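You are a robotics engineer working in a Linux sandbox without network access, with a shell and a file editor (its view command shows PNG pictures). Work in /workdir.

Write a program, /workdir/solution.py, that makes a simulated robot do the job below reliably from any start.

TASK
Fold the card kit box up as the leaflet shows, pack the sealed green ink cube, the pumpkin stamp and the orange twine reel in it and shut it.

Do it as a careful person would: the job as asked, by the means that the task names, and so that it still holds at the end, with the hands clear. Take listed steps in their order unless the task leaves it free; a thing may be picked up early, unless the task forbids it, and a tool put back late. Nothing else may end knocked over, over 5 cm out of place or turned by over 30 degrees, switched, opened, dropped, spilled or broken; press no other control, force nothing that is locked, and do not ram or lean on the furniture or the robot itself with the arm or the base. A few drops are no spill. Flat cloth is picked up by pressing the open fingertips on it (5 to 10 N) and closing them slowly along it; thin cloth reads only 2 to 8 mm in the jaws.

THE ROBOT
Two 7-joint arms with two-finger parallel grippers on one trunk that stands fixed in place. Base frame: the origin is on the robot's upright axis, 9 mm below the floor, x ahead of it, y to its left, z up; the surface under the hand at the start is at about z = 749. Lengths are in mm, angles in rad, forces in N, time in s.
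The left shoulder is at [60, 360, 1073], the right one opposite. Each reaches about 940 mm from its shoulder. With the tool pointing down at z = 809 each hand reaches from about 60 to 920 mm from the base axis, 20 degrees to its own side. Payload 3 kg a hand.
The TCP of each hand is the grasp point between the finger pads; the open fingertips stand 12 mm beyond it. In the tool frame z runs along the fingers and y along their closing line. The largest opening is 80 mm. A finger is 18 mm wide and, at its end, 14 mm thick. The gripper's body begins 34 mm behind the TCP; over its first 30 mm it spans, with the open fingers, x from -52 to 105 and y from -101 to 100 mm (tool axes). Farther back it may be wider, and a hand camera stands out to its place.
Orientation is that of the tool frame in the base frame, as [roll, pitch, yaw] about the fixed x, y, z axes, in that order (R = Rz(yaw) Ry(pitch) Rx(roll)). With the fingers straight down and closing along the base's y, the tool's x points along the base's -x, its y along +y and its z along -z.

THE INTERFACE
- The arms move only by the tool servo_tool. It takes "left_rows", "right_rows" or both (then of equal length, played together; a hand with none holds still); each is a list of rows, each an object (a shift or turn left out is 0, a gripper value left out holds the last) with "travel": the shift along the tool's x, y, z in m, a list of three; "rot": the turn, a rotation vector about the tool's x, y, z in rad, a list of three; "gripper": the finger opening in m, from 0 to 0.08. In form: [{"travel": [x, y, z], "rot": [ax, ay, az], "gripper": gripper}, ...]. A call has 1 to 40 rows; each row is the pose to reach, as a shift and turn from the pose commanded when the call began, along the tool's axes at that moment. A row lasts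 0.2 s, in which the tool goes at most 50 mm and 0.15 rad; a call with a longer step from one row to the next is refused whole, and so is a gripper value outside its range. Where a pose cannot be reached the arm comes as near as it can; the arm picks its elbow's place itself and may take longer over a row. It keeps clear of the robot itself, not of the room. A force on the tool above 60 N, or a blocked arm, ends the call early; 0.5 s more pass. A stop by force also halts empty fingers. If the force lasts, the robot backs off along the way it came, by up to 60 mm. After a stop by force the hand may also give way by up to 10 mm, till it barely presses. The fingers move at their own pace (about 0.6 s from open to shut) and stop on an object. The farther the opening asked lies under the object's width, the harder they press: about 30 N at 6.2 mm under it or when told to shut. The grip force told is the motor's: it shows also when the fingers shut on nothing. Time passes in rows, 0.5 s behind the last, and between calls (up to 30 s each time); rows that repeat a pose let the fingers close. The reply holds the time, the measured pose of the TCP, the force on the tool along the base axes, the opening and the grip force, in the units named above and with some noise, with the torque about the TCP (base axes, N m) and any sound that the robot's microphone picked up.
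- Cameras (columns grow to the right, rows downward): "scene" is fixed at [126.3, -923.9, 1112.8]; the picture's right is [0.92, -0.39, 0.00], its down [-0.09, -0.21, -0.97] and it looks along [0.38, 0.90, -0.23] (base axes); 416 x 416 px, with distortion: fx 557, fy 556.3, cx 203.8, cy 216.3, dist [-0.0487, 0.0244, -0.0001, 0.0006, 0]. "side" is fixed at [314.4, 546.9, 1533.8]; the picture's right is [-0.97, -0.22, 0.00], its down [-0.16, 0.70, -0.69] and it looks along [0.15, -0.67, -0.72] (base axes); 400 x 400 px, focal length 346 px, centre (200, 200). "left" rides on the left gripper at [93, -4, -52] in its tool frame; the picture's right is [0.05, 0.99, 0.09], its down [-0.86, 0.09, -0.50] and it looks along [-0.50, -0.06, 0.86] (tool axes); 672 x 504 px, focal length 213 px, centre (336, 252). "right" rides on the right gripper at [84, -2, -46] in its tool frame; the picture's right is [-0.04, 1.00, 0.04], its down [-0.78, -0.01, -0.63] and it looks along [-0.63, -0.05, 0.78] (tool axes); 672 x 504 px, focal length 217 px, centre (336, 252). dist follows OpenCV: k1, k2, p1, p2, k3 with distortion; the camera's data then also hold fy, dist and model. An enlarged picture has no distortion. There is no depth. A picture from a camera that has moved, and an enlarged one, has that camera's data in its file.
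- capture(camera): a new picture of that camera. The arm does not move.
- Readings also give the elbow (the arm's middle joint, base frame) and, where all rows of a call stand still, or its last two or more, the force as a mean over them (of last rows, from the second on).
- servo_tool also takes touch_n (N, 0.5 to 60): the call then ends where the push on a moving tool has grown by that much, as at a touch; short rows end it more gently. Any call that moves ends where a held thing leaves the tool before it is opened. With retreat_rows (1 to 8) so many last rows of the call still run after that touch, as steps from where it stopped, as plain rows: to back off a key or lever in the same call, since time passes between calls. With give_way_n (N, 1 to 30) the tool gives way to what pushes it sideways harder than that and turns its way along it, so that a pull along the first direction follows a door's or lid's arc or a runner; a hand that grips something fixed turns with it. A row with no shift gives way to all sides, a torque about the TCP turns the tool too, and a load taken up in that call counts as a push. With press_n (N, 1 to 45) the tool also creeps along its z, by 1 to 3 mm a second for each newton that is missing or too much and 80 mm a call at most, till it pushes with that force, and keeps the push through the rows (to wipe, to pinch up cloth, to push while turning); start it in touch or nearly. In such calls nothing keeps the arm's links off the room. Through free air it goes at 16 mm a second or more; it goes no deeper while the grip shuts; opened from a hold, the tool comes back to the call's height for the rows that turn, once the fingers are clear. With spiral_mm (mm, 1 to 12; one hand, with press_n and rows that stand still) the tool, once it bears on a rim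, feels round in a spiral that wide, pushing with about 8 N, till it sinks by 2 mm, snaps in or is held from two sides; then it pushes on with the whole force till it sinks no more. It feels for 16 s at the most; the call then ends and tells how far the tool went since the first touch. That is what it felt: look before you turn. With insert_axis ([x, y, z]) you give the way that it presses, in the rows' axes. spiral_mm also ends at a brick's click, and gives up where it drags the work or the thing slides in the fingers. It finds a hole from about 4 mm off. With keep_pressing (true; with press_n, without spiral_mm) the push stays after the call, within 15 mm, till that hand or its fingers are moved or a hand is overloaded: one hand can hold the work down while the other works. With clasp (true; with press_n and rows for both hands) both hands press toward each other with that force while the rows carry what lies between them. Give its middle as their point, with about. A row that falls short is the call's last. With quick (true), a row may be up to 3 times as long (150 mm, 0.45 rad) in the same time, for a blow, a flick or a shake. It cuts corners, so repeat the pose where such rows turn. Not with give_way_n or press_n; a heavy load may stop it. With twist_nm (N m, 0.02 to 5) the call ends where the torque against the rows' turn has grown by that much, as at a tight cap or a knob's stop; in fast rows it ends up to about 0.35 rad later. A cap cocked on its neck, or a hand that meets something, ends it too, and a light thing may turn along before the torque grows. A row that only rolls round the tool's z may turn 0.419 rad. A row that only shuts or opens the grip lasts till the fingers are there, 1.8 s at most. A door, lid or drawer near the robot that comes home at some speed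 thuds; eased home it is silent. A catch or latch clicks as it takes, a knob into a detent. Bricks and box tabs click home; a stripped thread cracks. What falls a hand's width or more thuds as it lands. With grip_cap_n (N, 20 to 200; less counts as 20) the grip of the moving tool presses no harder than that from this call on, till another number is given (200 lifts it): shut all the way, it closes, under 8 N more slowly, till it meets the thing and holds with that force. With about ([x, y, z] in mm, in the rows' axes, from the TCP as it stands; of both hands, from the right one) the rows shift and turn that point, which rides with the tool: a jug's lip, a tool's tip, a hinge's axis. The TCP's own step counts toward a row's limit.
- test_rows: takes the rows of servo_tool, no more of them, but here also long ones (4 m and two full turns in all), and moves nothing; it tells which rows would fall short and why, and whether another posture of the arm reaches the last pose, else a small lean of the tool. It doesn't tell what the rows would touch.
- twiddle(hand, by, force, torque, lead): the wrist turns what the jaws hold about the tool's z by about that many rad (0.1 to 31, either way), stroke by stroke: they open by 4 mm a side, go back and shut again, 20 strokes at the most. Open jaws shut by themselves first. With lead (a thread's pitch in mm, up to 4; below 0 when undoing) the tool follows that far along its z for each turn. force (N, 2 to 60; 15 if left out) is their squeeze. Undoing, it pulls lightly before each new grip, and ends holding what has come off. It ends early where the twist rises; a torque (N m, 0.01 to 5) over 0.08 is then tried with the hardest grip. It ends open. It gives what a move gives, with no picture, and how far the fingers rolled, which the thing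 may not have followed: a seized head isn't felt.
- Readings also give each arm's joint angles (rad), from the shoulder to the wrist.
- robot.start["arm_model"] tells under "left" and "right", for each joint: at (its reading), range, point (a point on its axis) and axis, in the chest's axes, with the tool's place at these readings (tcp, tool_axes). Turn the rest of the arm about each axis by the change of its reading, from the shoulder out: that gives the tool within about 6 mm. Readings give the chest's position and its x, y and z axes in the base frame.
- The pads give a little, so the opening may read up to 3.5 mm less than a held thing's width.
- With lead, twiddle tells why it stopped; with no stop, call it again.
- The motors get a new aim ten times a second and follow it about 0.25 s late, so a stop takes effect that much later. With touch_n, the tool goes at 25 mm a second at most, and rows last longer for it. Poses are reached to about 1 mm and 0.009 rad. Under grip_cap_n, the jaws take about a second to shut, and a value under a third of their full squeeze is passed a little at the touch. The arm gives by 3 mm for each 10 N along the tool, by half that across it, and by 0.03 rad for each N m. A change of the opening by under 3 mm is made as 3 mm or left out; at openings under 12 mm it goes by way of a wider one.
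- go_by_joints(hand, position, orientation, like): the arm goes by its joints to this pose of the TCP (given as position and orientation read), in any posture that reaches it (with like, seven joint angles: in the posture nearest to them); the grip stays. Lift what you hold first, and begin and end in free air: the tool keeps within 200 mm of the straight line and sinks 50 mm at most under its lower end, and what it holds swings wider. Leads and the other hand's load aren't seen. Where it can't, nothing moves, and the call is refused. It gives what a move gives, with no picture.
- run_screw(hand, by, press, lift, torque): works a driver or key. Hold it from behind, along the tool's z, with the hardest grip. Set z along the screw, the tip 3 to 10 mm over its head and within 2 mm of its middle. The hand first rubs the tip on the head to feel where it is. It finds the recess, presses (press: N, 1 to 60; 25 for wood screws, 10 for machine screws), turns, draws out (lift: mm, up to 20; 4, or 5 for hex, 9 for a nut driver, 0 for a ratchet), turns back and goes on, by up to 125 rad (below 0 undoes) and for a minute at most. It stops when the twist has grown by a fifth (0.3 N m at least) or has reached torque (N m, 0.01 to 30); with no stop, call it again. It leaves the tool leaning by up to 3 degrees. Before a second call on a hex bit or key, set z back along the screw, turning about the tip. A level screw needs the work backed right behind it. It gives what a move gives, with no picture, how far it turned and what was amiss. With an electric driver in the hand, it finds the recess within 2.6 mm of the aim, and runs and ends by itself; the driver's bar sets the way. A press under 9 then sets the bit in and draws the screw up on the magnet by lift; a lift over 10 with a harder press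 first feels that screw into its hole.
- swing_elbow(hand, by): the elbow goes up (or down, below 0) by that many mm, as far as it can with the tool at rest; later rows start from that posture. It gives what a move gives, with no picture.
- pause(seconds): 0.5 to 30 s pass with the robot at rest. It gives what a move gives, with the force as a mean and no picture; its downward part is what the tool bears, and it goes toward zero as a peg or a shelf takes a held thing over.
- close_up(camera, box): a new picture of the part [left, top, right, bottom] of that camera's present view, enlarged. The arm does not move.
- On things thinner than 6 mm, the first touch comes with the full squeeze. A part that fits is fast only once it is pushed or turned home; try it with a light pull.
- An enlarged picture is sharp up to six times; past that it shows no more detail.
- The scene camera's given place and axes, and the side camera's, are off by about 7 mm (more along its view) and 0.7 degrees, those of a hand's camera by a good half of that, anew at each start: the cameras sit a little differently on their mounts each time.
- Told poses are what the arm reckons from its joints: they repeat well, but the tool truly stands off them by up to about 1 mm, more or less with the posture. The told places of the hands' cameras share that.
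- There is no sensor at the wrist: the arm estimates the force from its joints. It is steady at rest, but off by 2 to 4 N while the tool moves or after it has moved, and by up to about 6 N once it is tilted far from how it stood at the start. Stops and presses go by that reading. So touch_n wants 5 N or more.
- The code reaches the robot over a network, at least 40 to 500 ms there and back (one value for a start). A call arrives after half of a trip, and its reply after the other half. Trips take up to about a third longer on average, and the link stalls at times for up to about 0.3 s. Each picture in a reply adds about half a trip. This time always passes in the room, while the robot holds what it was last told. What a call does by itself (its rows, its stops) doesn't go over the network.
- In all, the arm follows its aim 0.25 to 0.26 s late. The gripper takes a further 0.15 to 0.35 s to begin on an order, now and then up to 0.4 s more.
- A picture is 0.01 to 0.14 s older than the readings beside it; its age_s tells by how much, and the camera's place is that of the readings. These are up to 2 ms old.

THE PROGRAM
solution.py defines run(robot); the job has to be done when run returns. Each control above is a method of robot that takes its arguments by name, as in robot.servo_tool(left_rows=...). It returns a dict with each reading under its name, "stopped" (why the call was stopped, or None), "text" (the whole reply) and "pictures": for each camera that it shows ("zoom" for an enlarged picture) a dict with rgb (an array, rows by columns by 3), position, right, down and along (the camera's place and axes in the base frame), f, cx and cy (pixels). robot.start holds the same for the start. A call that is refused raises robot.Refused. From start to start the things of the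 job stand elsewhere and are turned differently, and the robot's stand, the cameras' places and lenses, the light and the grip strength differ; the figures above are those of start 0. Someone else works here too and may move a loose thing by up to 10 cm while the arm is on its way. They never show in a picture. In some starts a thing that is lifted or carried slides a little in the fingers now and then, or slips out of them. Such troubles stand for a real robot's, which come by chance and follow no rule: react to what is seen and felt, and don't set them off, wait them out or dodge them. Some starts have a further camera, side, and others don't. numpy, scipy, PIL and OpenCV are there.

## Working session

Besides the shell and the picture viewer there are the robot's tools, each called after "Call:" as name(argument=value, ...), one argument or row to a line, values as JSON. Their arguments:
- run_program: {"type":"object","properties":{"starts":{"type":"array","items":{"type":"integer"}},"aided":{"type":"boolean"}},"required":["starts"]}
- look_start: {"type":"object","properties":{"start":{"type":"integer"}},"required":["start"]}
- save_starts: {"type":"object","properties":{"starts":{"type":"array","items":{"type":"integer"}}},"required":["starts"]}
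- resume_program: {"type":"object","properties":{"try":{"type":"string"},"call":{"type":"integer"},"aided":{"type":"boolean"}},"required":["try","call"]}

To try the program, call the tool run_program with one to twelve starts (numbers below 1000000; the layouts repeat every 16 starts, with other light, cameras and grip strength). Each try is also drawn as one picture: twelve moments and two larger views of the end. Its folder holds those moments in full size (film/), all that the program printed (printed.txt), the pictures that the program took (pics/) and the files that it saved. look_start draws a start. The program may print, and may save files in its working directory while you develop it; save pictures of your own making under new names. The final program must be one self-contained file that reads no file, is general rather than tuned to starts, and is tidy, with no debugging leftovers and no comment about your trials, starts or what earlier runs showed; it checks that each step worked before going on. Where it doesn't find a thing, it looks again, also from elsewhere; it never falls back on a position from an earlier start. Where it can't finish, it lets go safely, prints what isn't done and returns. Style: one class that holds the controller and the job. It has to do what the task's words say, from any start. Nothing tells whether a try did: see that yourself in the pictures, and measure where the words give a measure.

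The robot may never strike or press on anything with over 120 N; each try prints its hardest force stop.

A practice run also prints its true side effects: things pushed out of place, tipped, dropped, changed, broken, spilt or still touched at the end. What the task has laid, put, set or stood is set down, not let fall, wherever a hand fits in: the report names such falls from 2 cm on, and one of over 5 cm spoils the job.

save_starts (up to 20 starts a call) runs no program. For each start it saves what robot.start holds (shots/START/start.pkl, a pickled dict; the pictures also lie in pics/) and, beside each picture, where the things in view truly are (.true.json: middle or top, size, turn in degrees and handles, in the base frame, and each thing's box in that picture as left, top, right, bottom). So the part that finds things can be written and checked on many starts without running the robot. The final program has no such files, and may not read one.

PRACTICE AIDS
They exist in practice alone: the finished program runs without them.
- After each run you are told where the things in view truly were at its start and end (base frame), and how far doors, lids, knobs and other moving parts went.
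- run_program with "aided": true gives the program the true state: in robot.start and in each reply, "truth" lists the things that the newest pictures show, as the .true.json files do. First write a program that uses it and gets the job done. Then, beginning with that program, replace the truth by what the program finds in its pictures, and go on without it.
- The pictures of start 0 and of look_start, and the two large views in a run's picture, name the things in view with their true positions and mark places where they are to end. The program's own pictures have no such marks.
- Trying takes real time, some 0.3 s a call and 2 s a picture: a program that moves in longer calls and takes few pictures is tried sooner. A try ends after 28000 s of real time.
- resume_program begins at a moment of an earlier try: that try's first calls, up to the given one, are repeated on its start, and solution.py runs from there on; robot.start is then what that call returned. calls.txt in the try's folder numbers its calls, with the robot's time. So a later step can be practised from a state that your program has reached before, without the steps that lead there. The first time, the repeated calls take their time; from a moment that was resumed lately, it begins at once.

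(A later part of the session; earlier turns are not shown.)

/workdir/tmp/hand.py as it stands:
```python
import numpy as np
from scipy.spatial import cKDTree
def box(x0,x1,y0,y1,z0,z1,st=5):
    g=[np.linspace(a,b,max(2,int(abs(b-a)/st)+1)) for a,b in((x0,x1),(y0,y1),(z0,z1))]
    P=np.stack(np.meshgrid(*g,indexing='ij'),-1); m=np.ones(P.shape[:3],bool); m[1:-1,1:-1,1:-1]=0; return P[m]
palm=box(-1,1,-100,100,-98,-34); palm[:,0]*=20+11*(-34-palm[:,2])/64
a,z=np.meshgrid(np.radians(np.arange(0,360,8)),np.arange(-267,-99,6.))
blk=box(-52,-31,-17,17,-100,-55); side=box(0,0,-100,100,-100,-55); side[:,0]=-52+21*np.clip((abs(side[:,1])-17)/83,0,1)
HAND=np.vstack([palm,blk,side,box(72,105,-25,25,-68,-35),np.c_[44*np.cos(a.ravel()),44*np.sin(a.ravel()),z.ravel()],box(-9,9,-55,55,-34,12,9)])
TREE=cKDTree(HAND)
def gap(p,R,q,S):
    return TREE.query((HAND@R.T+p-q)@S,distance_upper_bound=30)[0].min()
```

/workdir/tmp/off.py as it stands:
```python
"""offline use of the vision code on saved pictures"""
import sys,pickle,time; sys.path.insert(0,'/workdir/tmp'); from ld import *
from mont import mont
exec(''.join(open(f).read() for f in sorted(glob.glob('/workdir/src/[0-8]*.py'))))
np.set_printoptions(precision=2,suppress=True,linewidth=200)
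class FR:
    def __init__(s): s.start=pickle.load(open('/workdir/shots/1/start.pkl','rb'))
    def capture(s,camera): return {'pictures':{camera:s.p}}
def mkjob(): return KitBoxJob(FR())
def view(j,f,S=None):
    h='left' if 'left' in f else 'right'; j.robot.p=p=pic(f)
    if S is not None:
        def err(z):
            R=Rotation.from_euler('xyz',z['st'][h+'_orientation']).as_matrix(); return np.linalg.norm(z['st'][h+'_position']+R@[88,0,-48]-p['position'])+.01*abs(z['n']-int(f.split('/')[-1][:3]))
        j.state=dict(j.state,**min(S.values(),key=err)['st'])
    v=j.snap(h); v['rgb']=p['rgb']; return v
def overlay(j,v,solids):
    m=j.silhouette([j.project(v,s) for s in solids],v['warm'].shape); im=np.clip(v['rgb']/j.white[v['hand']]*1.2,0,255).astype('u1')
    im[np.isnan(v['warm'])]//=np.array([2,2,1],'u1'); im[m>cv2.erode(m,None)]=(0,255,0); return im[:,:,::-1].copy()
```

Call:
resume_program(
  try="070_start18",
  call=353,
  aided=true,
)

```text
start 18: the program ran to its end; ended at 620 s after 43 calls; force stops 0; side effects: none; picture: runs/071_start18/film.png
truly, at the start (base frame, mm): card kit box middle [652.0, 197.0, 743.0], turned 97.0 degrees; sealed green ink cube middle [655.0, -103.0, 756.0], turned 58.0 degrees; card kit box inside top [651.0, 197.0, 744.0], turned 97.0 degrees; pumpkin stamp middle [566.0, -135.0, 757.0], turned -66.0 degrees; orange twine reel middle [509.0, -125.0, 758.0], turned -23.0 degrees; card kit box right back ear middle [554.0, 282.0, 743.0], turned to 0.0 degrees (shut 90.0, open 0.0); card kit box back wall middle [566.0, 186.0, 743.0], turned to -0.0 degrees (shut 90.0, open 0.0); card kit box right lid wing middle [471.0, 261.0, 743.0], turned to 0.0 degrees (shut 90.0, open 0.0); card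 kit box lid middle [485.0, 175.0, 743.0], turned to -0.0 degrees (shut 90.0, open 0.0); card kit box right side middle [640.0, 293.0, 743.0], turned to 0.0 degrees (shut 90.0, open 0.0); card kit box left back ear middle [579.0, 90.0, 743.0], turned to 0.0 degrees (shut 90.0, open 0.0); card kit box lid flap middle [408.0, 165.0, 743.0], turned to 0.0 degrees (shut 90.0, open 0.0); card kit box left lid wing middle [493.0, 88.0, 743.0], turned to 0.0 degrees (shut 90.0, open 0.0); card kit box left side middle [665.0, 100.0, 743.0], turned to 0.0 degrees (shut 90.0, open 0.0); card kit box right front ear middle [728.0, 304.0, 743.0], turned to -0.0 degrees (shut 90.0, open 0.0); card kit box front wall middle [739.0, 208.0, 743.0], turned to -0.0 degrees (shut 90.0, open 0.0)
truly, at the end (base frame, mm): card kit box middle [528.0, 136.0, 743.0], turned -8.0 degrees; sealed green ink cube middle [532.0, 165.0, 754.0], turned 82.0 degrees; card kit box inside top [529.0, 138.0, 744.0], turned -8.0 degrees; pumpkin stamp middle [489.0, 132.0, 756.0], turned -8.0 degrees; card kit box wall top middle [520.0, 73.0, 784.0], turned to 81.0 degrees (shut 90.0, open 0.0); card kit box lid flap middle [521.0, 80.0, 770.0], turned to 92.1 degrees (shut 90.0, open 0.0); card kit box inner wall middle [520.0, 77.0, 764.0], turned to 97.9 degrees (shut 90.0, open 0.0); card kit box front wall middle [519.0, 70.0, 763.0], turned to 89.3 degrees (shut 90.0, open 0.0); card kit box lid middle [529.0, 141.0, 785.0], turned to 88.4 degrees (shut 90.0, open 0.0); card kit box left front ear middle [469.0, 80.0, 764.0], turned to 89.5 degrees (shut 90.0, open 0.0); card kit box right front ear middle [570.0, 66.0, 764.0], turned to 89.5 degrees (shut 90.0, open 0.0); card kit box left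 lid wing middle [456.0, 148.0, 770.0], turned to 87.0 degrees (shut 90.0, open 0.0); card kit box right lid wing middle [601.0, 128.0, 770.0], turned to 87.0 degrees (shut 90.0, open 0.0); card kit box left side middle [452.0, 147.0, 763.0], turned to 88.8 degrees (shut 90.0, open 0.0); card kit box right side middle [604.0, 126.0, 763.0], turned to 88.8 degrees (shut 90.0, open 0.0); card kit box back wall middle [537.0, 202.0, 763.0], turned to 90.6 degrees (shut 90.0, open 0.0)
truly, parts that move: card kit box right back ear turns from 90 (shut) to 0 (open) degrees: 0 at the start, 0 to 162.5 on the way, 90 at the end; card kit box back wall turns from 90 (shut) to 0 (open) degrees: -0 at the start, -0.4 to 91.1 on the way, 90.6 at the end; card kit box right lid wing turns from 90 (shut) to 0 (open) degrees: 0 at the start, 0 to 91.5 on the way, 87 at the end; card kit box lid turns from 90 (shut) to 0 (open) degrees: -0 at the start, -0 to 88.4 on the way, 88.4 at the end; card kit box right side turns from 90 (shut) to 0 (open) degrees: 0 at the start, 0 to 92 on the way, 88.8 at the end; card kit box left back ear turns from 90 (shut) to 0 (open) degrees: 0 at the start, 0 to 162.2 on the way, 90 at the end; card kit box lid flap turns from 90 (shut) to 0 (open) degrees: 0 at the start, -2.2 to 170.7 on the way, 92.1 at the end; card kit box left lid wing turns from 90 (shut) to 0 (open) degrees: 0 at the start, 0 to 87 on the way, 87 at the end
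The box is folded, packed and shut.
```

```bash
cd /workdir; tmp/l 071 . | tail -n +6 | cut -c1-190
```

```text
357 press:278 r[ 0.2 -74.9 52.1] F[2 -3 26] g69.9 w-1.1 |
358 lower_lid:1221 l[116.4 235.3 89.2] F[-3 1 1] g0.0 w-1.0 |
359 lower_lid:1222 l[118.2 113.3 90.5] F[0 2 1] g0.0 w-0.9 | Rbe=89 lid=26
360 lower_lid:1223 l[117.2 0.7 94.7] F[0 0 1] g0.0 w-0.8 | lid=36
361 release:283 r[-0.2 -75. 56.6] F[0 -4 -1] g69.9 w-1.1 |
362 release:285 r[-151. -139.4 93.5] F[0 -2 0] g20.1 w-0.9 | bw=91
~ locate q0.98 err[-0.5 1.4 -0.2]
365 lower_lid:1228 l[118. 1. 94.2] F[2 -1 3] g0.0 w-0.8 r[-113.5 6.1 99.7] F[-1 -3 1] g20.1 w-0.7 | Lbe=90 box[524 127 743 -2 0] cube[525 156 754 88 0] stamp[486 121 756 -2 0] reel[564 121 7
366 lower_lid:1229 l[103.8 2. 95.2] F[7 -1 5] g0.0 w0.0 r[-97.6 6.1 98.8] F[-7 -4 -1] g20.1 w-0.7 | Rw=46 Lw=78 box[514 133 746 -6 2] cube[517 161 759 84 2] stamp[475 129 760 -6 2] reel[553 
367 lower_lid:1231 l[91.6 -3.3 88.6] F[8 0 3] g0.0 w0.0 r[-84.3 6.7 98.3] F[-9 -1 -1] g20.4 w-0.8 | Rw=89 Lw=86 box[524 140 748 -6 4] cube[527 168 762 84 4] stamp[485 135 762 -7 4] reel[563 
368 lower_lid:1235 l[91.6 -11. 71.5] F[8 -1 4] g0.0 w-0.1 r[-84.3 -4.7 79.7] F[-7 -2 0] g20.1 w-0.9 | lid=48 cube[529 167 762 83 4] stamp[487 134 761 -7 4] reel[565 126 761 54 4]
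369 lower_lid:1235 l[91.9 -14.1 62.1] F[5 0 2] g0.0 w-0.2 r[-84.1 -7.9 70.] F[-6 0 2] g20.1 w-0.9 | lid=54 Rw=90 box[526 139 748 -8 4]
370 lower_lid:1235 l[91.9 -15.2 53.6] F[6 2 7] g0.0 w-0.2 r[-84.5 -11.2 59.4] F[-7 -1 2] g20.1 w-0.9 | Rbe=92 lid=60 box[526 138 746 -8 2] cube[530 165 759 82 2] stamp[487 132 760 -8 2] reel
371 lower_lid:1246 l[113.8 -14.5 58.9] F[-3 0 1] g0.0 w-0.4 r[-111. -12. 58.9] F[2 -2 0] g20.1 w-1.0 | lid=63 Rw=86 box[526 134 743 -8 0] cube[530 162 754 82 0] stamp[487 130 756 -8 0] reel[
372 lower_lid:1247 l[113.8 -15. 54.7] F[0 -3 3] g0.0 w-0.4 | Rbe=90 lid=66
373 lower_lid:1248 l[113.8 84.1 94.5] F[-2 -1 0] g0.0 w-0.3 r[-110.4 -129.3 104.1] F[-1 -2 0] g20.1 w-0.8 |
374 stand_by:296 l[ 0.4 236.2 161.9] F[1 -2 0] g79.8 w-0.1 r[-0.6 -75.6 128.8] F[-1 -4 0] g80.1 w-0.9 |
375 travel:258 l[ 0.1 234. 161.2] F[-2 -1 3] g79.8 w-0.9 |
~ locate q0.98 err[-0.4 -0.3 0.] Rw=92/86 Lw=109/86
378 tuck_flap:1263 l[0.4 91.4 25.7] F[0 -2 1] g79.8 w-1.1 r[ 0. -93.2 37.8] F[1 -2 0] g69.9 w-1.1 |
379 tuck_flap:1264 l[0.7 86.1 25.6] F[1 1 2] g79.8 w-1.1 r[ 0.2 -74.8 38.3] F[1 -5 1] g69.9 w-1.1 | box[528 139 743 -8 0] cube[532 167 754 82 0] stamp[489 135 756 -8 0] reel[567 126 757 53 0
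380 tuck_flap:1265 l[0.4 85.2 25.3] F[-1 4 2] g79.8 w-1.1 r[ 0. -73.5 37.7] F[ 1 -10 2] g69.9 w-1.1 |
381 tuck_flap:1267 r[-0.4 -65.7 62.7] F[-1 -4 1] g69.9 w-1.1 | fl=102 box[528 136 743 -8 1] cube[532 165 755 82 1] stamp[489 132 757 -8 1] reel[567 123 758 53 1]
382 tuck_flap:1268 r[-0.2 -64.6 57.] F[-3 -6 14] g69.9 w-1.1 |
383 tuck_flap:1269 l[-0.3 30. 80.9] F[-2 1 3] g69.9 w-1.0 |
384 tuck_flap:1271 l[0. 26. 74.5] F[-3 1 7] g70.2 w-1.0 |
385 tuck_flap:1271 l[0.2 24.8 72.2] F[-2 5 11] g70.2 w-1.0 | lid=69 fl=106
386 tuck_flap:1271 l[-0.2 23. 66.9] F[-4 1 9] g70.2 w-1.0 | lid=77 fl=111
387 release:283 r[ 0.8 -65.6 64.2] F[-1 -4 0] g69.9 w-1.1 |
388 release:285 r[ -0.6 -105.3 73.2] F[1 -3 1] g69.9 w-1.1 | fl=97
389 tuck_flap:1275 l[0.5 21.4 59.] F[-4 1 12] g69.9 w-1.0 | lid=88 fl=92
390 release:283 l[0.3 21.4 67.7] F[0 -1 2] g69.9 w-1.0 |
391 stand_by:296 l[-0.3 235.1 162.2] F[-1 -3 1] g79.8 w-0.9 r[-0.4 -76.4 132.7] F[-1 -3 1] g80.1 w-0.9 |
~ locate q1.00 err[0.2 -0.6 0.2]
! The box is folded, packed and shut.
# end t619 elbow561
```

```bash
cd /workdir; ./mk fails=2
```

```text
dry 525,130: 506 s, 318 calls; hold_far_side:859 hands 1 ; crease_front_wall:878 hands 1 ; roll_inner_wall:894 hands 1 ; release:285 hands 0 ; fold_lid_rims:1041 hands 2 ; raise_lid:1067 elbow -657 ; lower_lid:1229 arms -6 j6-j7
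```

Call:
run_program(
  starts=[16,17,19,21,24,27],
  aided=true,
)

```text
start 16: the program ran to its end; ended at 425 s after 278 calls; force stops 0; side effects: none; picture: runs/072_start16/film.png
truly, at the start (base frame, mm): card kit box middle [541.0, -25.0, 750.0], turned 88.0 degrees; sealed green ink cube middle [331.0, -232.0, 762.0], turned -106.0 degrees; card kit box inside top [539.0, -25.0, 752.0], turned 88.0 degrees; pumpkin stamp middle [395.0, -218.0, 765.0], turned 114.0 degrees; orange twine reel middle [465.0, -275.0, 766.0], turned -67.0 degrees; kit goods tray middle [404.0, -236.0, 754.0], turned 66.0 degrees; card kit box right lid wing middle [372.0, 68.0, 750.0], turned to 0.0 degrees (shut 90.0, open 0.0); card kit box right back ear middle [458.0, 75.0, 750.0], turned to 0.0 degrees (shut 90.0, open 0.0); card kit box lid middle [372.0, -19.0, 750.0], turned to -0.0 degrees (shut 90.0, open 0.0); card kit box back wall middle [454.0, -22.0, 750.0], turned to -0.0 degrees (shut 90.0, open 0.0); card kit box left side middle [537.0, -122.0, 750.0], turned to 0.0 degrees (shut 90.0, open 0.0); card kit box left back ear middle [451.0, -119.0, 750.0], turned to 0.0 degrees (shut 90.0, open 0.0); card kit box lid flap middle [294.0, -16.0, 750.0], turned to 0.0 degrees (shut 90.0, open 0.0); card kit box right side middle [544.0, 72.0, 750.0], turned to 0.0 degrees (shut 90.0, open 0.0); card kit box left front ear middle [626.0, -126.0, 750.0], turned to -0.0 degrees (shut 90.0, open 0.0); card kit box left lid wing middle [366.0, -106.0, 750.0], turned to 0.0 degrees (shut 90.0, open 0.0)
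truly, at the end (base frame, mm): card kit box middle [513.0, 159.0, 750.0], turned -1.0 degrees; sealed green ink cube middle [331.0, -232.0, 762.0], turned -106.0 degrees; card kit box inside top [513.0, 160.0, 752.0], turned -1.0 degrees; pumpkin stamp middle [395.0, -218.0, 765.0], turned 114.0 degrees; orange twine reel middle [465.0, -275.0, 766.0], turned -67.0 degrees; card kit box inner wall middle [512.0, 73.0, 803.0], turned to 59.5 degrees (shut 90.0, open 0.0); card kit box wall top middle [511.0, 63.0, 783.0], turned to 19.3 degrees (shut 90.0, open 0.0); card kit box front wall middle [512.0, 78.0, 765.0], turned to 46.9 degrees (shut 90.0, open 0.0); card kit box left front ear middle [446.0, 86.0, 779.0], turned to 65.1 degrees (shut 90.0, open 0.0); card kit box right front ear middle [578.0, 84.0, 779.0], turned to 65.4 degrees (shut 90.0, open 0.0); card kit box right back ear middle [583.0, 233.0, 778.0], turned to 59.3 degrees (shut 90.0, open 0.0); card kit box lid middle [515.0, 328.0, 750.0], turned to 0.0 degrees (shut 90.0, open 0.0); card kit box back wall middle [514.0, 246.0, 750.0], turned to -0.0 degrees (shut 90.0, open 0.0); card kit box left side middle [427.0, 160.0, 768.0], turned to 61.7 degrees (shut 90.0, open 0.0); card kit box right lid wing middle [602.0, 329.0, 750.0], turned to 0.2 degrees (shut 90.0, open 0.0); card kit box right side middle [599.0, 157.0, 768.0], turned to 61.1 degrees (shut 90.0, open 0.0)
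truly, parts that move: card kit box right lid wing turns from 90 (shut) to 0 (open) degrees: 0 at the start, 0 to 0.2 on the way, 0.2 at the end; card kit box right back ear turns from 90 (shut) to 0 (open) degrees: 0 at the start, 0 to 112.1 on the way, 59.3 at the end; card kit box lid turns from 90 (shut) to 0 (open) degrees: -0 at the start, -0.2 to 0.2 on the way, 0 at the end; card kit box back wall turns from 90 (shut) to 0 (open) degrees: -0 at the start, -1 to 0.1 on the way, -0 at the end; card kit box left side turns from 90 (shut) to 0 (open) degrees: 0 at the start, 0 to 113.8 on the way, 61.7 at the end; card kit box left back ear turns from 90 (shut) to 0 (open) degrees: 0 at the start, 0 to 111.2 on the way, 59 at the end; card kit box lid flap turns from 90 (shut) to 0 (open) degrees: 0 at the start, 0 to 0.1 on the way, 0.1 at the end; card kit box right side turns from 90 (shut) to 0 (open) degrees: 0 at the start, 0 to 112 on the way, 61.1 at the end
fold_front: the box does not look as it should
fold_front: the tabs did not click into their slots
fold_front: the tabs did not click into their slots

start 17: the program ran to its end; ended at 106 s after 63 calls; force stops 3, the hardest at 95 N; side effects: none; picture: runs/072_start17/film.png
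truly, at the start (base frame, mm): card kit box middle [438.0, 200.0, 737.0], turned 0.0 degrees; sealed green ink cube middle [403.0, -104.0, 750.0], turned -125.0 degrees; card kit box inside top [438.0, 202.0, 738.0], turned 0.0 degrees; pumpkin stamp middle [492.0, -105.0, 751.0], turned 155.0 degrees; orange twine reel middle [568.0, -84.0, 752.0], turned -177.0 degrees; card kit box right side middle [535.0, 199.0, 737.0], turned to 0.0 degrees (shut 90.0, open 0.0); card kit box right back ear middle [535.0, 286.0, 737.0], turned to 0.0 degrees (shut 90.0, open 0.0); card kit box back wall middle [438.0, 287.0, 737.0], turned to -0.0 degrees (shut 90.0, open 0.0); card kit box right front ear middle [535.0, 111.0, 737.0], turned to -0.0 degrees (shut 90.0, open 0.0); card kit box front wall middle [438.0, 113.0, 737.0], turned to -0.0 degrees (shut 90.0, open 0.0); card kit box wall top middle [438.0, 89.0, 737.0], turned to -0.0 degrees (shut 90.0, open 0.0); card kit box inner wall middle [437.0, 65.0, 737.0], turned to 0.0 degrees (shut 90.0, open 0.0); card kit box left side middle [341.0, 200.0, 737.0], turned to 0.0 degrees (shut 90.0, open 0.0); kit goods tray middle [489.0, -88.0, 741.0], turned -98.0 degrees; card kit box left back ear middle [342.0, 287.0, 737.0], turned to 0.0 degrees (shut 90.0, open 0.0); card kit box right lid wing middle [526.0, 371.0, 737.0], turned to 0.0 degrees (shut 90.0, open 0.0)
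truly, at the end (base frame, mm): card kit box middle [438.0, 200.0, 737.0], turned 0.0 degrees; sealed green ink cube middle [403.0, -104.0, 750.0], turned -125.0 degrees; card kit box inside top [438.0, 202.0, 738.0], turned 0.0 degrees; pumpkin stamp middle [492.0, -105.0, 751.0], turned 155.0 degrees; orange twine reel middle [568.0, -84.0, 752.0], turned -177.0 degrees; card kit box left side middle [341.0, 200.0, 737.0], turned to 0.0 degrees (shut 90.0, open 0.0); card kit box left back ear middle [341.0, 287.0, 737.0], turned to 0.0 degrees (shut 90.0, open 0.0); card kit box left front ear middle [341.0, 111.0, 737.0], turned to 0.0 degrees (shut 90.0, open 0.0); card kit box back wall middle [438.0, 287.0, 737.0], turned to -0.0 degrees (shut 90.0, open 0.0); card kit box left lid wing middle [351.0, 372.0, 737.0], turned to 0.0 degrees (shut 90.0, open 0.0); card kit box front wall middle [437.0, 113.0, 737.0], turned to 0.0 degrees (shut 90.0, open 0.0); card kit box lid middle [439.0, 369.0, 737.0], turned to 0.0 degrees (shut 90.0, open 0.0); card kit box wall top middle [437.0, 89.0, 737.0], turned to -0.0 degrees (shut 90.0, open 0.0); card kit box inner wall middle [437.0, 65.0, 737.0], turned to -0.0 degrees (shut 90.0, open 0.0); card kit box right side middle [535.0, 199.0, 737.0], turned to 0.0 degrees (shut 90.0, open 0.0); card kit box right back ear middle [535.0, 286.0, 737.0], turned to 0.0 degrees (shut 90.0, open 0.0)
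truly, parts that move: card kit box right side turns from 90 (shut) to 0 (open) degrees: 0 at the start, 0 to 0 on the way, 0 at the end; card kit box right back ear turns from 90 (shut) to 0 (open) degrees: 0 at the start, 0 to 0 on the way, 0 at the end; card kit box back wall turns from 90 (shut) to 0 (open) degrees: -0 at the start, -0 to -0 on the way, -0 at the end; card kit box right front ear turns from 90 (shut) to 0 (open) degrees: -0 at the start, -0 to -0 on the way, 0 at the end; card kit box front wall turns from 90 (shut) to 0 (open) degrees: -0 at the start, -0 to -0 on the way, 0 at the end; card kit box wall top turns from 90 (shut) to 0 (open) degrees: -0 at the start, -0 to -0 on the way, -0 at the end; card kit box inner wall turns from 90 (shut) to 0 (open) degrees: 0 at the start, 0 to 0 on the way, -0 at the end; card kit box left side turns from 90 (shut) to 0 (open) degrees: 0 at the start, 0 to 0 on the way, 0 at the end
lay_out: stopped in row 2 (left hand): the force on the tool passed its limit at 60 N (the readings are from after the stop); the commanded pose is now the measured one
lay_out: stopped in row 2 (left hand): the force on the tool passed its limit at 95 N (the readings are from after the stop); the commanded pose is now the measured one
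lay_out: stopped in row 2 (left hand): the force on the tool passed its limit at 60 N (the readings are from after the stop); the commanded pose is now the measured one

start 19: the program ran to its end; ended at 878 s after 558 calls; force stops 0; side effects: none; picture: runs/072_start19/film.png
truly, at the start (base frame, mm): card kit box middle [573.0, 139.0, 733.0], turned 60.0 degrees; sealed green ink cube middle [562.0, -179.0, 745.0], turned -72.0 degrees; card kit box inside top [572.0, 140.0, 734.0], turned 60.0 degrees; pumpkin stamp middle [481.0, -129.0, 747.0], turned -140.0 degrees; orange twine reel middle [384.0, -132.0, 748.0], turned 42.0 degrees; card kit box right side middle [622.0, 223.0, 733.0], turned to 0.0 degrees (shut 90.0, open 0.0); card kit box right back ear middle [548.0, 267.0, 733.0], turned to 0.0 degrees (shut 90.0, open 0.0); kit goods tray middle [482.0, -148.0, 737.0], turned -96.0 degrees; card kit box back wall middle [498.0, 184.0, 733.0], turned to -0.0 degrees (shut 90.0, open 0.0); card kit box right front ear middle [699.0, 178.0, 733.0], turned to -0.0 degrees (shut 90.0, open 0.0); card kit box front wall middle [648.0, 95.0, 733.0], turned to -0.0 degrees (shut 90.0, open 0.0); card kit box right lid wing middle [469.0, 302.0, 733.0], turned to 0.0 degrees (shut 90.0, open 0.0); card kit box wall top middle [669.0, 83.0, 733.0], turned to -0.0 degrees (shut 90.0, open 0.0); card kit box lid middle [427.0, 225.0, 733.0], turned to -0.0 degrees (shut 90.0, open 0.0); card kit box inner wall middle [689.0, 71.0, 733.0], turned to 0.0 degrees (shut 90.0, open 0.0); card kit box left side middle [524.0, 56.0, 733.0], turned to 0.0 degrees (shut 90.0, open 0.0)
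truly, at the end (base frame, mm): card kit box middle [527.0, 130.0, 733.0], turned -9.0 degrees; sealed green ink cube middle [531.0, 161.0, 744.0], turned -99.0 degrees; card kit box inside top [527.0, 132.0, 734.0], turned -9.0 degrees; pumpkin stamp middle [485.0, 127.0, 746.0], turned 170.0 degrees; orange twine reel middle [567.0, 117.0, 747.0], turned -28.0 degrees; card kit box wall top middle [517.0, 68.0, 775.0], turned to 80.6 degrees (shut 90.0, open 0.0); card kit box lid flap middle [518.0, 78.0, 758.0], turned to 99.0 degrees (shut 90.0, open 0.0); card kit box inner wall middle [517.0, 71.0, 755.0], turned to 98.3 degrees (shut 90.0, open 0.0); card kit box front wall middle [516.0, 64.0, 754.0], turned to 89.4 degrees (shut 90.0, open 0.0); card kit box lid middle [528.0, 136.0, 774.0], turned to 90.5 degrees (shut 90.0, open 0.0); card kit box right front ear middle [567.0, 59.0, 754.0], turned to 89.5 degrees (shut 90.0, open 0.0); card kit box left front ear middle [466.0, 76.0, 754.0], turned to 89.5 degrees (shut 90.0, open 0.0); card kit box right lid wing middle [599.0, 121.0, 759.0], turned to 87.0 degrees (shut 90.0, open 0.0); card kit box left lid wing middle [455.0, 145.0, 759.0], turned to 87.0 degrees (shut 90.0, open 0.0); card kit box right side middle [603.0, 118.0, 754.0], turned to 88.9 degrees (shut 90.0, open 0.0); card kit box left side middle [451.0, 143.0, 754.0], turned to 88.9 degrees (shut 90.0, open 0.0)
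truly, parts that move: card kit box right side turns from 90 (shut) to 0 (open) degrees: 0 at the start, 0 to 112.2 on the way, 88.9 at the end; card kit box right back ear turns from 90 (shut) to 0 (open) degrees: 0 at the start, 0 to 161.2 on the way, 90.4 at the end; card kit box back wall turns from 90 (shut) to 0 (open) degrees: -0 at the start, -0.9 to 90.7 on the way, 89.3 at the end; card kit box right front ear turns from 90 (shut) to 0 (open) degrees: -0 at the start, -0 to 111 on the way, 89.5 at the end; card kit box front wall turns from 90 (shut) to 0 (open) degrees: -0 at the start, -0 to 90.8 on the way, 89.4 at the end; card kit box right lid wing turns from 90 (shut) to 0 (open) degrees: 0 at the start, 0 to 91.4 on the way, 87 at the end; card kit box wall top turns from 90 (shut) to 0 (open) degrees: -0 at the start, -0 to 98 on the way, 80.6 at the end; card kit box lid turns from 90 (shut) to 0 (open) degrees: -0 at the start, -1.2 to 90.5 on the way, 90.5 at the end
fold_side: the far side stands at -1 degrees
fold_side: the far side stands at -1 degrees
fold_front: stopped in row 3 (right hand): the held thing left the tool; the commanded pose is now the measured one
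fold_front: stopped in row 1 (right hand): the held thing left the tool; the commanded pose is now the measured one
fold_lid_rims: the flap stands at 32 degrees
fold_lid_rims: the flap stands at 47 degrees
The box is folded, packed and shut.

start 21: the program ran to its end; ended at 860 s after 557 calls; force stops 4, the hardest at 60 N; side effects: none; picture: runs/072_start21/film.png
truly, at the start (base frame, mm): card kit box middle [417.0, 222.0, 749.0], turned -45.0 degrees; sealed green ink cube middle [459.0, -82.0, 762.0], turned 81.0 degrees; card kit box inside top [418.0, 223.0, 751.0], turned -45.0 degrees; pumpkin stamp middle [539.0, -85.0, 764.0], turned -140.0 degrees; orange twine reel middle [580.0, -126.0, 766.0], turned 133.0 degrees; card kit box right lid wing middle [600.0, 282.0, 749.0], turned to 0.0 degrees (shut 90.0, open 0.0); card kit box right back ear middle [547.0, 215.0, 749.0], turned to 0.0 degrees (shut 90.0, open 0.0); kit goods tray middle [525.0, -100.0, 753.0], turned 53.0 degrees; card kit box lid middle [536.0, 342.0, 749.0], turned to -0.0 degrees (shut 90.0, open 0.0); card kit box back wall middle [478.0, 284.0, 749.0], turned to -0.0 degrees (shut 90.0, open 0.0); card kit box lid flap middle [591.0, 397.0, 749.0], turned to 0.0 degrees (shut 90.0, open 0.0); card kit box right side middle [486.0, 153.0, 749.0], turned to 0.0 degrees (shut 90.0, open 0.0); card kit box left lid wing middle [476.0, 405.0, 749.0], turned to 0.0 degrees (shut 90.0, open 0.0); card kit box left back ear middle [409.0, 351.0, 749.0], turned to 0.0 degrees (shut 90.0, open 0.0); card kit box left side middle [348.0, 290.0, 749.0], turned to 0.0 degrees (shut 90.0, open 0.0); card kit box right front ear middle [423.0, 90.0, 749.0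], turned to -0.0 degrees (shut 90.0, open 0.0)
truly, at the end (base frame, mm): card kit box middle [528.0, 129.0, 749.0], turned -10.0 degrees; sealed green ink cube middle [532.0, 158.0, 761.0], turned 81.0 degrees; card kit box inside top [528.0, 131.0, 751.0], turned -10.0 degrees; pumpkin stamp middle [485.0, 128.0, 763.0], turned 169.0 degrees; orange twine reel middle [564.0, 117.0, 765.0], turned 66.0 degrees; card kit box wall top middle [517.0, 67.0, 791.0], turned to 81.5 degrees (shut 90.0, open 0.0); card kit box lid flap middle [518.0, 76.0, 775.0], turned to 96.5 degrees (shut 90.0, open 0.0); card kit box inner wall middle [517.0, 70.0, 771.0], turned to 97.4 degrees (shut 90.0, open 0.0); card kit box front wall middle [516.0, 63.0, 770.0], turned to 89.3 degrees (shut 90.0, open 0.0); card kit box lid middle [528.0, 135.0, 791.0], turned to 90.6 degrees (shut 90.0, open 0.0); card kit box left front ear middle [466.0, 75.0, 770.0], turned to 89.5 degrees (shut 90.0, open 0.0); card kit box right front ear middle [567.0, 58.0, 770.0], turned to 89.5 degrees (shut 90.0, open 0.0); card kit box left lid wing middle [456.0, 144.0, 776.0], turned to 87.0 degrees (shut 90.0, open 0.0); card kit box right lid wing middle [600.0, 120.0, 776.0], turned to 87.0 degrees (shut 90.0, open 0.0); card kit box left side middle [452.0, 142.0, 770.0], turned to 88.8 degrees (shut 90.0, open 0.0); card kit box right side middle [603.0, 116.0, 770.0], turned to 88.8 degrees (shut 90.0, open 0.0)
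truly, parts that move: card kit box right lid wing turns from 90 (shut) to 0 (open) degrees: 0 at the start, 0 to 91.4 on the way, 87 at the end; card kit box right back ear turns from 90 (shut) to 0 (open) degrees: 0 at the start, 0 to 163.2 on the way, 91.5 at the end; card kit box lid turns from 90 (shut) to 0 (open) degrees: -0 at the start, -1.4 to 90.6 on the way, 90.6 at the end; card kit box back wall turns from 90 (shut) to 0 (open) degrees: -0 at the start, -0.7 to 90.7 on the way, 89.1 at the end; card kit box lid flap turns from 90 (shut) to 0 (open) degrees: 0 at the start, -0.7 to 170.9 on the way, 96.5 at the end; card kit box right side turns from 90 (shut) to 0 (open) degrees: 0 at the start, 0 to 114.3 on the way, 88.8 at the end; card kit box left lid wing turns from 90 (shut) to 0 (open) degrees: 0 at the start, 0 to 89.1 on the way, 87 at the end; card kit box left back ear turns from 90 (shut) to 0 (open) degrees: 0 at the start, 0 to 162.4 on the way, 91.5 at the end
lay_out: stopped in row 2 (left hand): the force on the tool passed its limit at 60 N (the readings are from after the stop); the commanded pose is now the measured one
lay_out: stopped in row 2 (left hand): the force on the tool passed its limit at 60 N (the readings are from after the stop); the commanded pose is now the measured one
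fold_side: stopped in row 4 (left hand): the force on the tool passed its limit at 60 N (the readings are from after the stop); the commanded pose is now the measured one
fold_side: the near side stands at 0 degrees
fold_front: stopped in row 11 (left hand): the force on the tool passed its limit at 60 N (the readings are from after the stop); the commanded pose is now the measured one
fold_front: the tabs did not click into their slots
fold_lid_rims: the far wing stands at 9 degrees
fold_lid_rims: the flap stands at 49 degrees
The box is folded, packed and shut.

start 24: the program ran to its end; ended at 100 s after 54 calls; force stops 1, the hardest at 60 N; side effects: none; picture: runs/072_start24/film.png
truly, at the start (base frame, mm): card kit box middle [489.0, 222.0, 734.0], turned 147.0 degrees; sealed green ink cube middle [346.0, -113.0, 748.0], turned 110.0 degrees; card kit box inside top [488.0, 221.0, 735.0], turned 147.0 degrees; pumpkin stamp middle [431.0, -100.0, 749.0], turned 163.0 degrees; orange twine reel middle [527.0, -76.0, 750.0], turned 121.0 degrees; card kit box wall top middle [549.0, 315.0, 734.0], turned to -0.0 degrees (shut 90.0, open 0.0); card kit box front wall middle [536.0, 295.0, 734.0], turned to -0.0 degrees (shut 90.0, open 0.0); card kit box inner wall middle [562.0, 335.0, 734.0], turned to 0.0 degrees (shut 90.0, open 0.0); card kit box left front ear middle [618.0, 244.0, 734.0], turned to -0.0 degrees (shut 90.0, open 0.0); card kit box left side middle [570.0, 169.0, 734.0], turned to 0.0 degrees (shut 90.0, open 0.0); card kit box right front ear middle [456.0, 349.0, 734.0], turned to -0.0 degrees (shut 90.0, open 0.0); kit box leaflet middle [840.0, 238.0, 865.0], turned -101.0 degrees; card kit box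 right side middle [407.0, 275.0, 734.0], turned to 0.0 degrees (shut 90.0, open 0.0); card kit box back wall middle [441.0, 149.0, 734.0], turned to -0.0 degrees (shut 90.0, open 0.0); kit goods tray middle [442.0, -103.0, 738.0], turned -77.0 degrees; card kit box left back ear middle [523.0, 97.0, 734.0], turned to 0.0 degrees (shut 90.0, open 0.0)
truly, at the end (base frame, mm): card kit box middle [528.0, 446.0, 734.0], turned 86.0 degrees; sealed green ink cube middle [346.0, -113.0, 748.0], turned 110.0 degrees; card kit box inside top [526.0, 446.0, 736.0], turned 86.0 degrees; pumpkin stamp middle [431.0, -100.0, 749.0], turned 163.0 degrees; orange twine reel middle [527.0, -76.0, 750.0], turned 121.0 degrees; card kit box left lid wing middle [350.0, 372.0, 734.0], turned to -0.0 degrees (shut 90.0, open 0.0); card kit box left back ear middle [434.0, 356.0, 734.0], turned to 0.0 degrees (shut 90.0, open 0.0); card kit box lid middle [359.0, 459.0, 734.0], turned to 0.0 degrees (shut 90.0, open 0.0); card kit box lid flap middle [282.0, 465.0, 734.0], turned to -0.0 degrees (shut 90.0, open 0.0); card kit box back wall middle [441.0, 452.0, 734.0], turned to -0.0 degrees (shut 90.0, open 0.0); card kit box left side middle [520.0, 349.0, 734.0], turned to 0.0 degrees (shut 90.0, open 0.0); card kit box right lid wing middle [363.0, 546.0, 734.0], turned to -0.0 degrees (shut 90.0, open 0.0); card kit box right back ear middle [449.0, 549.0, 734.0], turned to 0.0 degrees (shut 90.0, open 0.0); card kit box left front ear middle [609.0, 342.0, 734.0], turned to 0.0 degrees (shut 90.0, open 0.0); card kit box right side middle [535.0, 542.0, 734.0], turned to 0.0 degrees (shut 90.0, open 0.0); card kit box front wall middle [615.0, 439.0, 734.0], turned to 0.0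 degrees (shut 90.0, open 0.0)
truly, parts that move: card kit box wall top turns from 90 (shut) to 0 (open) degrees: -0 at the start, -0 to -0 on the way, 0 at the end; card kit box front wall turns from 90 (shut) to 0 (open) degrees: -0 at the start, -0 to -0 on the way, 0 at the end; card kit box inner wall turns from 90 (shut) to 0 (open) degrees: 0 at the start, 0 to 0 on the way, 0 at the end; card kit box left front ear turns from 90 (shut) to 0 (open) degrees: -0 at the start, -0 to -0 on the way, 0 at the end; card kit box left side turns from 90 (shut) to 0 (open) degrees: 0 at the start, 0 to 0 on the way, 0 at the end; card kit box right front ear turns from 90 (shut) to 0 (open) degrees: -0 at the start, -0 to -0 on the way, 0 at the end; card kit box right side turns from 90 (shut) to 0 (open) degrees: 0 at the start, 0 to 0 on the way, 0 at the end; card kit box back wall turns from 90 (shut) to 0 (open) degrees: -0 at the start, -0 to -0 on the way, -0 at the end
lay_out: stopped in row 2 (left hand): the force on the tool passed its limit at 60 N (the readings are from after the stop); the commanded pose is now the measured one
lay_out: a pose was out of reach
lay_out: a pose was out of reach

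start 27: the program ran to its end; ended at 94 s after 63 calls; force stops 3, the hardest at 85 N; side effects: none; picture: runs/072_start27/film.png
truly, at the start (base frame, mm): card kit box middle [459.0, 304.0, 747.0], turned 37.0 degrees; sealed green ink cube middle [571.0, -87.0, 759.0], turned -88.0 degrees; card kit box inside top [458.0, 305.0, 748.0], turned 37.0 degrees; pumpkin stamp middle [568.0, 7.0, 761.0], turned 43.0 degrees; orange twine reel middle [512.0, 78.0, 761.0], turned 34.0 degrees; kit goods tray middle [559.0, -2.0, 751.0], turned -162.0 degrees; card kit box right back ear middle [484.0, 432.0, 747.0], turned to 0.0 degrees (shut 90.0, open 0.0); card kit box right lid wing middle [424.0, 494.0, 747.0], turned to 0.0 degrees (shut 90.0, open 0.0); card kit box left front ear middle [436.0, 175.0, 747.0], turned to -0.0 degrees (shut 90.0, open 0.0); card kit box right side middle [537.0, 363.0, 747.0], turned to 0.0 degrees (shut 90.0, open 0.0); card kit box back wall middle [406.0, 373.0, 747.0], turned to -0.0 degrees (shut 90.0, open 0.0); card kit box lid middle [356.0, 439.0, 747.0], turned to -0.0 degrees (shut 90.0, open 0.0); card kit box inner wall middle [541.0, 197.0, 747.0], turned to 0.0 degrees (shut 90.0, open 0.0); card kit box wall top middle [527.0, 216.0, 747.0], turned to -0.0 degrees (shut 90.0, open 0.0); card kit box lid flap middle [309.0, 500.0, 747.0], turned to 0.0 degrees (shut 90.0, open 0.0); card kit box front wall middle [512.0, 235.0, 747.0], turned to -0.0 degrees (shut 90.0, open 0.0)
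truly, at the end (base frame, mm): card kit box middle [459.0, 304.0, 747.0], turned 37.0 degrees; sealed green ink cube middle [571.0, -87.0, 759.0], turned -88.0 degrees; card kit box inside top [458.0, 305.0, 748.0], turned 37.0 degrees; pumpkin stamp middle [568.0, 7.0, 761.0], turned 43.0 degrees; orange twine reel middle [512.0, 78.0, 761.0], turned 34.0 degrees; card kit box left side middle [382.0, 245.0, 747.0], turned to 0.0 degrees (shut 90.0, open 0.0); card kit box left back ear middle [330.0, 314.0, 747.0], turned to 0.0 degrees (shut 90.0, open 0.0); card kit box left front ear middle [436.0, 175.0, 747.0], turned to 0.0 degrees (shut 90.0, open 0.0); card kit box back wall middle [406.0, 373.0, 747.0], turned to -0.0 degrees (shut 90.0, open 0.0); card kit box left lid wing middle [286.0, 388.0, 747.0], turned to 0.0 degrees (shut 90.0, open 0.0); card kit box front wall middle [512.0, 235.0, 747.0], turned to 0.0 degrees (shut 90.0, open 0.0); card kit box lid middle [356.0, 439.0, 747.0], turned to 0.0 degrees (shut 90.0, open 0.0); card kit box wall top middle [527.0, 216.0, 747.0], turned to -0.0 degrees (shut 90.0, open 0.0); card kit box inner wall middle [541.0, 197.0, 747.0], turned to -0.0 degrees (shut 90.0, open 0.0); card kit box right side middle [536.0, 363.0, 747.0], turned to 0.0 degrees (shut 90.0, open 0.0); card kit box right back ear middle [484.0, 432.0, 747.0], turned to 0.0 degrees (shut 90.0, open 0.0)
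truly, parts that move: card kit box right back ear turns from 90 (shut) to 0 (open) degrees: 0 at the start, 0 to 0 on the way, 0 at the end; card kit box right lid wing turns from 90 (shut) to 0 (open) degrees: 0 at the start, 0 to 0 on the way, 0 at the end; card kit box left front ear turns from 90 (shut) to 0 (open) degrees: -0 at the start, -0 to -0 on the way, 0 at the end; card kit box right side turns from 90 (shut) to 0 (open) degrees: 0 at the start, 0 to 0 on the way, 0 at the end; card kit box back wall turns from 90 (shut) to 0 (open) degrees: -0 at the start, -0 to -0 on the way, -0 at the end; card kit box lid turns from 90 (shut) to 0 (open) degrees: -0 at the start, -0 to -0 on the way, 0 at the end; card kit box inner wall turns from 90 (shut) to 0 (open) degrees: 0 at the start, 0 to 0 on the way, -0 at the end; card kit box wall top turns from 90 (shut) to 0 (open) degrees: -0 at the start, -0 to -0 on the way, -0 at the end
lay_out: stopped in row 2 (left hand): the force on the tool passed its limit at 85 N (the readings are from after the stop); the commanded pose is now the measured one
lay_out: stopped in row 2 (left hand): the force on the tool passed its limit at 68 N (the readings are from after the stop); the commanded pose is now the measured one
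lay_out: stopped in row 2 (left hand): the force on the tool passed its limit at 60 N (the readings are from after the stop); the commanded pose is now the measured one
```

```bash
cd /workdir; tmp/l 072 '^!|^# end' | grep -v "heard: click"
```

```text
== 072_start16
! fold_front: the box does not look as it should
! fold_front: the tabs did not click into their slots
! fold_front: the tabs did not click into their slots
# end t424 elbow585
== 072_start17
! stopped in row 2 (left hand): the force on the tool passed its limit at 60 N (the readings are from after the stop); the commanded pose is now the measured one
! lay_out: stopped in row 2 (left hand): the force on the tool passed its limit at 60 N (the readings are from after the stop); the commanded pose is now the measured one
! stopped in row 2 (left hand): the force on the tool passed its limit at 95 N (the readings are from after the stop); the commanded pose is now the measured one
! lay_out: stopped in row 2 (left hand): the force on the tool passed its limit at 95 N (the readings are from after the stop); the commanded pose is now the measured one
! stopped in row 2 (left hand): the force on the tool passed its limit at 60 N (the readings are from after the stop); the commanded pose is now the measured one
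! lay_out: stopped in row 2 (left hand): the force on the tool passed its limit at 60 N (the readings are from after the stop); the commanded pose is now the measured one
# end t105 elbow408
== 072_start19
! fold_side: the far side stands at -1 degrees
! fold_side: the far side stands at -1 degrees
! stopped in row 3 (right hand): the held thing left the tool; the commanded pose is now the measured one
! fold_front: stopped in row 3 (right hand): the held thing left the tool; the commanded pose is now the measured one
! stopped in row 1 (right hand): the held thing left the tool; the commanded pose is now the measured one
! fold_front: stopped in row 1 (right hand): the held thing left the tool; the commanded pose is now the measured one
! fold_lid_rims: the flap stands at 32 degrees
! fold_lid_rims: the flap stands at 47 degrees
! The box is folded, packed and shut.
# end t877 elbow555
== 072_start21
! stopped in row 2 (left hand): the force on the tool passed its limit at 60 N (the readings are from after the stop); the commanded pose is now the measured one
! lay_out: stopped in row 2 (left hand): the force on the tool passed its limit at 60 N (the readings are from after the stop); the commanded pose is now the measured one
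! stopped in row 2 (left hand): the force on the tool passed its limit at 60 N (the readings are from after the stop); the commanded pose is now the measured one
! lay_out: stopped in row 2 (left hand): the force on the tool passed its limit at 60 N (the readings are from after the stop); the commanded pose is now the measured one
! stopped in row 4 (left hand): the force on the tool passed its limit at 60 N (the readings are from after the stop); the commanded pose is now the measured one
! fold_side: stopped in row 4 (left hand): the force on the tool passed its limit at 60 N (the readings are from after the stop); the commanded pose is now the measured one
! fold_side: the near side stands at 0 degrees
! stopped in row 11 (left hand): the force on the tool passed its limit at 60 N (the readings are from after the stop); the commanded pose is now the measured one
! fold_front: stopped in row 11 (left hand): the force on the tool passed its limit at 60 N (the readings are from after the stop); the commanded pose is now the measured one
! fold_front: the tabs did not click into their slots
! fold_lid_rims: the far wing stands at 9 degrees
! fold_lid_rims: the flap stands at 49 degrees
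! The box is folded, packed and shut.
# end t859 elbow560
== 072_start24
! stopped in row 2 (left hand): the force on the tool passed its limit at 60 N (the readings are from after the stop); the commanded pose is now the measured one
! lay_out: stopped in row 2 (left hand): the force on the tool passed its limit at 60 N (the readings are from after the stop); the commanded pose is now the measured one
! left hand out of reach, approached as far as the arm can: row 4 (row 4: joint 4 at its end (1 is at the shoulder); short by 18.0 mm and 0.0 rad)
! lay_out: a pose was out of reach
! left hand out of reach, approached as far as the arm can: row 2 (row 2: joint 4 at its end (1 is at the shoulder); short by 7.0 mm and 0.0 rad)
! lay_out: a pose was out of reach
# end t99 elbow480
== 072_start27
! stopped in row 2 (left hand): the force on the tool passed its limit at 85 N (the readings are from after the stop); the commanded pose is now the measured one
! lay_out: stopped in row 2 (left hand): the force on the tool passed its limit at 85 N (the readings are from after the stop); the commanded pose is now the measured one
! stopped in row 2 (left hand): the force on the tool passed its limit at 68 N (the readings are from after the stop); the commanded pose is now the measured one
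! lay_out: stopped in row 2 (left hand): the force on the tool passed its limit at 68 N (the readings are from after the stop); the commanded pose is now the measured one
! stopped in row 2 (left hand): the force on the tool passed its limit at 60 N (the readings are from after the stop); the commanded pose is now the measured one
! lay_out: stopped in row 2 (left hand): the force on the tool passed its limit at 60 N (the readings are from after the stop); the commanded pose is now the measured one
# end t94 elbow370
```

```bash
cd /workdir; cat > tmp/c <<'EOF'
#!/bin/bash
# tmp/c RUN START pattern before [max]
echo "== $2"; grep -m ${5:-9} -B $4 -E "$3" /workdir/runs/$1_start$2/log.txt | sed -E 's/ (cube|stamp|reel)\[[^]]*\]//g; s/\(the readings.*//; s/the force on the tool passed its limit//' | cut -c1-${W:-150}
EOF
chmod +x tmp/c; tmp/c 072 17 '^! stopped' 6 2;  tmp/c 072 27 '^! stopped' 4 1; tmp/c 072 24 '^! (stopped|left)' 5 2; tmp/c 072 21 '^! stopped' 4 4
```

```text
== 17
~ calib z735.7 [-3. 0.3 -1.3 -0.4 0.1 -0.2] [-7.4 0.7 -6.5 -0. 0.4 0.1] q1.00 err[0.5 -0.3 -0.]
~ locate q1.00 err[0.2 -0.2 -0.]
~ plan (476+170j) [(-117, 35, 0, 40), (0, 263.5, 0, 21)]
16 hover:675 l[-133. 35.8 62.3] F[1 -1 1] g79.7 w1.5 |
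17 push_blank:724 l[-133.2 35.6 19.9] F[-1 0 1] g79.7 w1.7 |
18 feel:289 l[-133.5 35.2 12.1] F[0 0 0] g79.7 w1.8 |
! stopped in row 2 (left hand):  at 60 N 
--
~ calib z735.6 [-3. 0.3 -1.1 -0.3 0.1 -0.3] [-8.9 1.8 -7.7 -0.1 0.4 0.1] q1.00 err[0.6 -0.2 0.1]
~ locate q1.00 err[0.4 -0.3 0.]
~ plan (476+170j) [(-117, 35, 0, 35), (0, 263.5, 0, 26)]
37 hover:675 l[-133. 35.8 62.] F[1 0 -1] g80.0 w1.3 |
38 push_blank:724 l[-132.1 36.3 19.6] F[0 0 0] g80.0 w1.7 |
39 feel:289 l[-133.4 36.2 12.4] F[1 0 0] g80.0 w1.7 |
! stopped in row 2 (left hand):  at 95 N 
== 27
~ plan (470+316j) [(-117, 35, 0, 104), (118, 0, -50, 35), (117, -42, -112, 82), (-105.3, 181, -134, 46)]
16 hover:675 l[-133.3 35.6 62.4] F[0 -2 -2] g79.6 w-0.1 |
17 push_blank:724 l[-132.9 35.4 19.8] F[0 -1 0] g79.6 w-0.6 |
18 feel:289 l[-133. 36.1 12.4] F[-2 1 -1] g79.6 w-0.5 |
! stopped in row 2 (left hand):  at 85 N 
== 24
~ locate q0.99 err[-0.4 -0.2 -0.5]
~ plan (498+170j) [(-105.3, 181, -134, 13), (-117, 35, 0, 40), (-105.3, 181, -134, 144)]
44 hover:675 l[-121.2 180.7 61.9] F[1 0 2] g30.2 w-0.7 |
45 push_blank:724 l[-120.8 181.6 19.7] F[1 0 2] g30.2 w-1.6 |
46 feel:289 l[-120.7 181.4 11.8] F[0 1 0] g30.2 w-1.7 |
! stopped in row 2 (left hand):  at 60 N 
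! lay_out: stopped in row 2 (left hand):  at 60 N 
47 release:283 r[-803.2 64.3 307.2] F[0 1 -2] g79.9 w-0.3 |
48 release:283 l[-120.5 181.5 19.5] F[0 -1 -1] g30.2 w-1.6 |
49 let_go:1300 l[-120.3 181.7 61.9] F[1 -1 -1] g30.2 w-0.7 r[-803.6 64.7 308.2] F[0 1 -2] g79.9 w-0.3 |
! left hand out of reach, approached as far as the arm can: row 4 (row 4: joint 4 at its end (1 is at the shoulder); short by 18.0 mm and 0.0 rad)
== 21
~ plan (524+210j) [(0, -157.5, 28, 136), (0, 263.5, 28, 104), (-117, -42, 112, 76)]
16 hover:675 l[ -0.3 -174.1 61.7] F[-1 2 1] g80.1 w-0.3 |
17 push_blank:724 l[ 0.2 -174.1 19.9] F[-1 1 1] g80.1 w-0.6 |
18 feel:289 l[ -0.9 -173.9 12.] F[-1 3 1] g80.1 w-0.6 |
! stopped in row 2 (left hand):  at 60 N 
--
~ plan (524+210j) [(-117, -42, 112, 76)]
51 hover:675 l[-133.4 -43.4 62.3] F[0 2 1] g80.1 w0.0 |
52 push_blank:724 l[-133.6 -43. 20.5] F[-1 1 2] g80.1 w-1.2 |
53 feel:289 l[-133.3 -42.5 12.3] F[-1 2 1] g80.1 w-1.3 |
! stopped in row 2 (left hand):  at 60 N 
--
# 1 fold_side(-1,) call 95 t161 elbow563
96 hold_floor:766 l[0.3 43. 81.7] F[0 3 0] g59.9 w-1.0 |
97 press:269 l[0.5 43.1 24.9] F[-1 2 0] g59.9 w-1.1 |
98 press:273 l[-0.3 42.7 16.6] F[0 2 0] g59.9 w-1.1 |
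! stopped in row 4 (left hand):  at 60 N 
--
226 pry:804 r[-25. -134. 17.1] F[1 1 1] g59.9 w-1.0 | wt=10 iw=3
227 crease_front_wall:873 r[-24.9 -120.6 43.] F[1 -3 1] g10.6 w-1.0 | Rs=91 fw=4 wt=54 iw=10 box[520 216 749 0 0]
228 crease_front_wall:875 r[-24.9 -122.2 42.3] F[-1 -3 0] g2.8 w-1.0 | wt=56
229 crease_front_wall:878 r[-26.1 -93.1 77.5] F[2 -2 -1] g2.8 w-0.9 | Rs=84 Ls=56 Rfe=83 Lfe=68 fw=56 wt=24 iw=-3 box[519 221 750 0 1]
! stopped in row 11 (left hand):  at 60 N 
```

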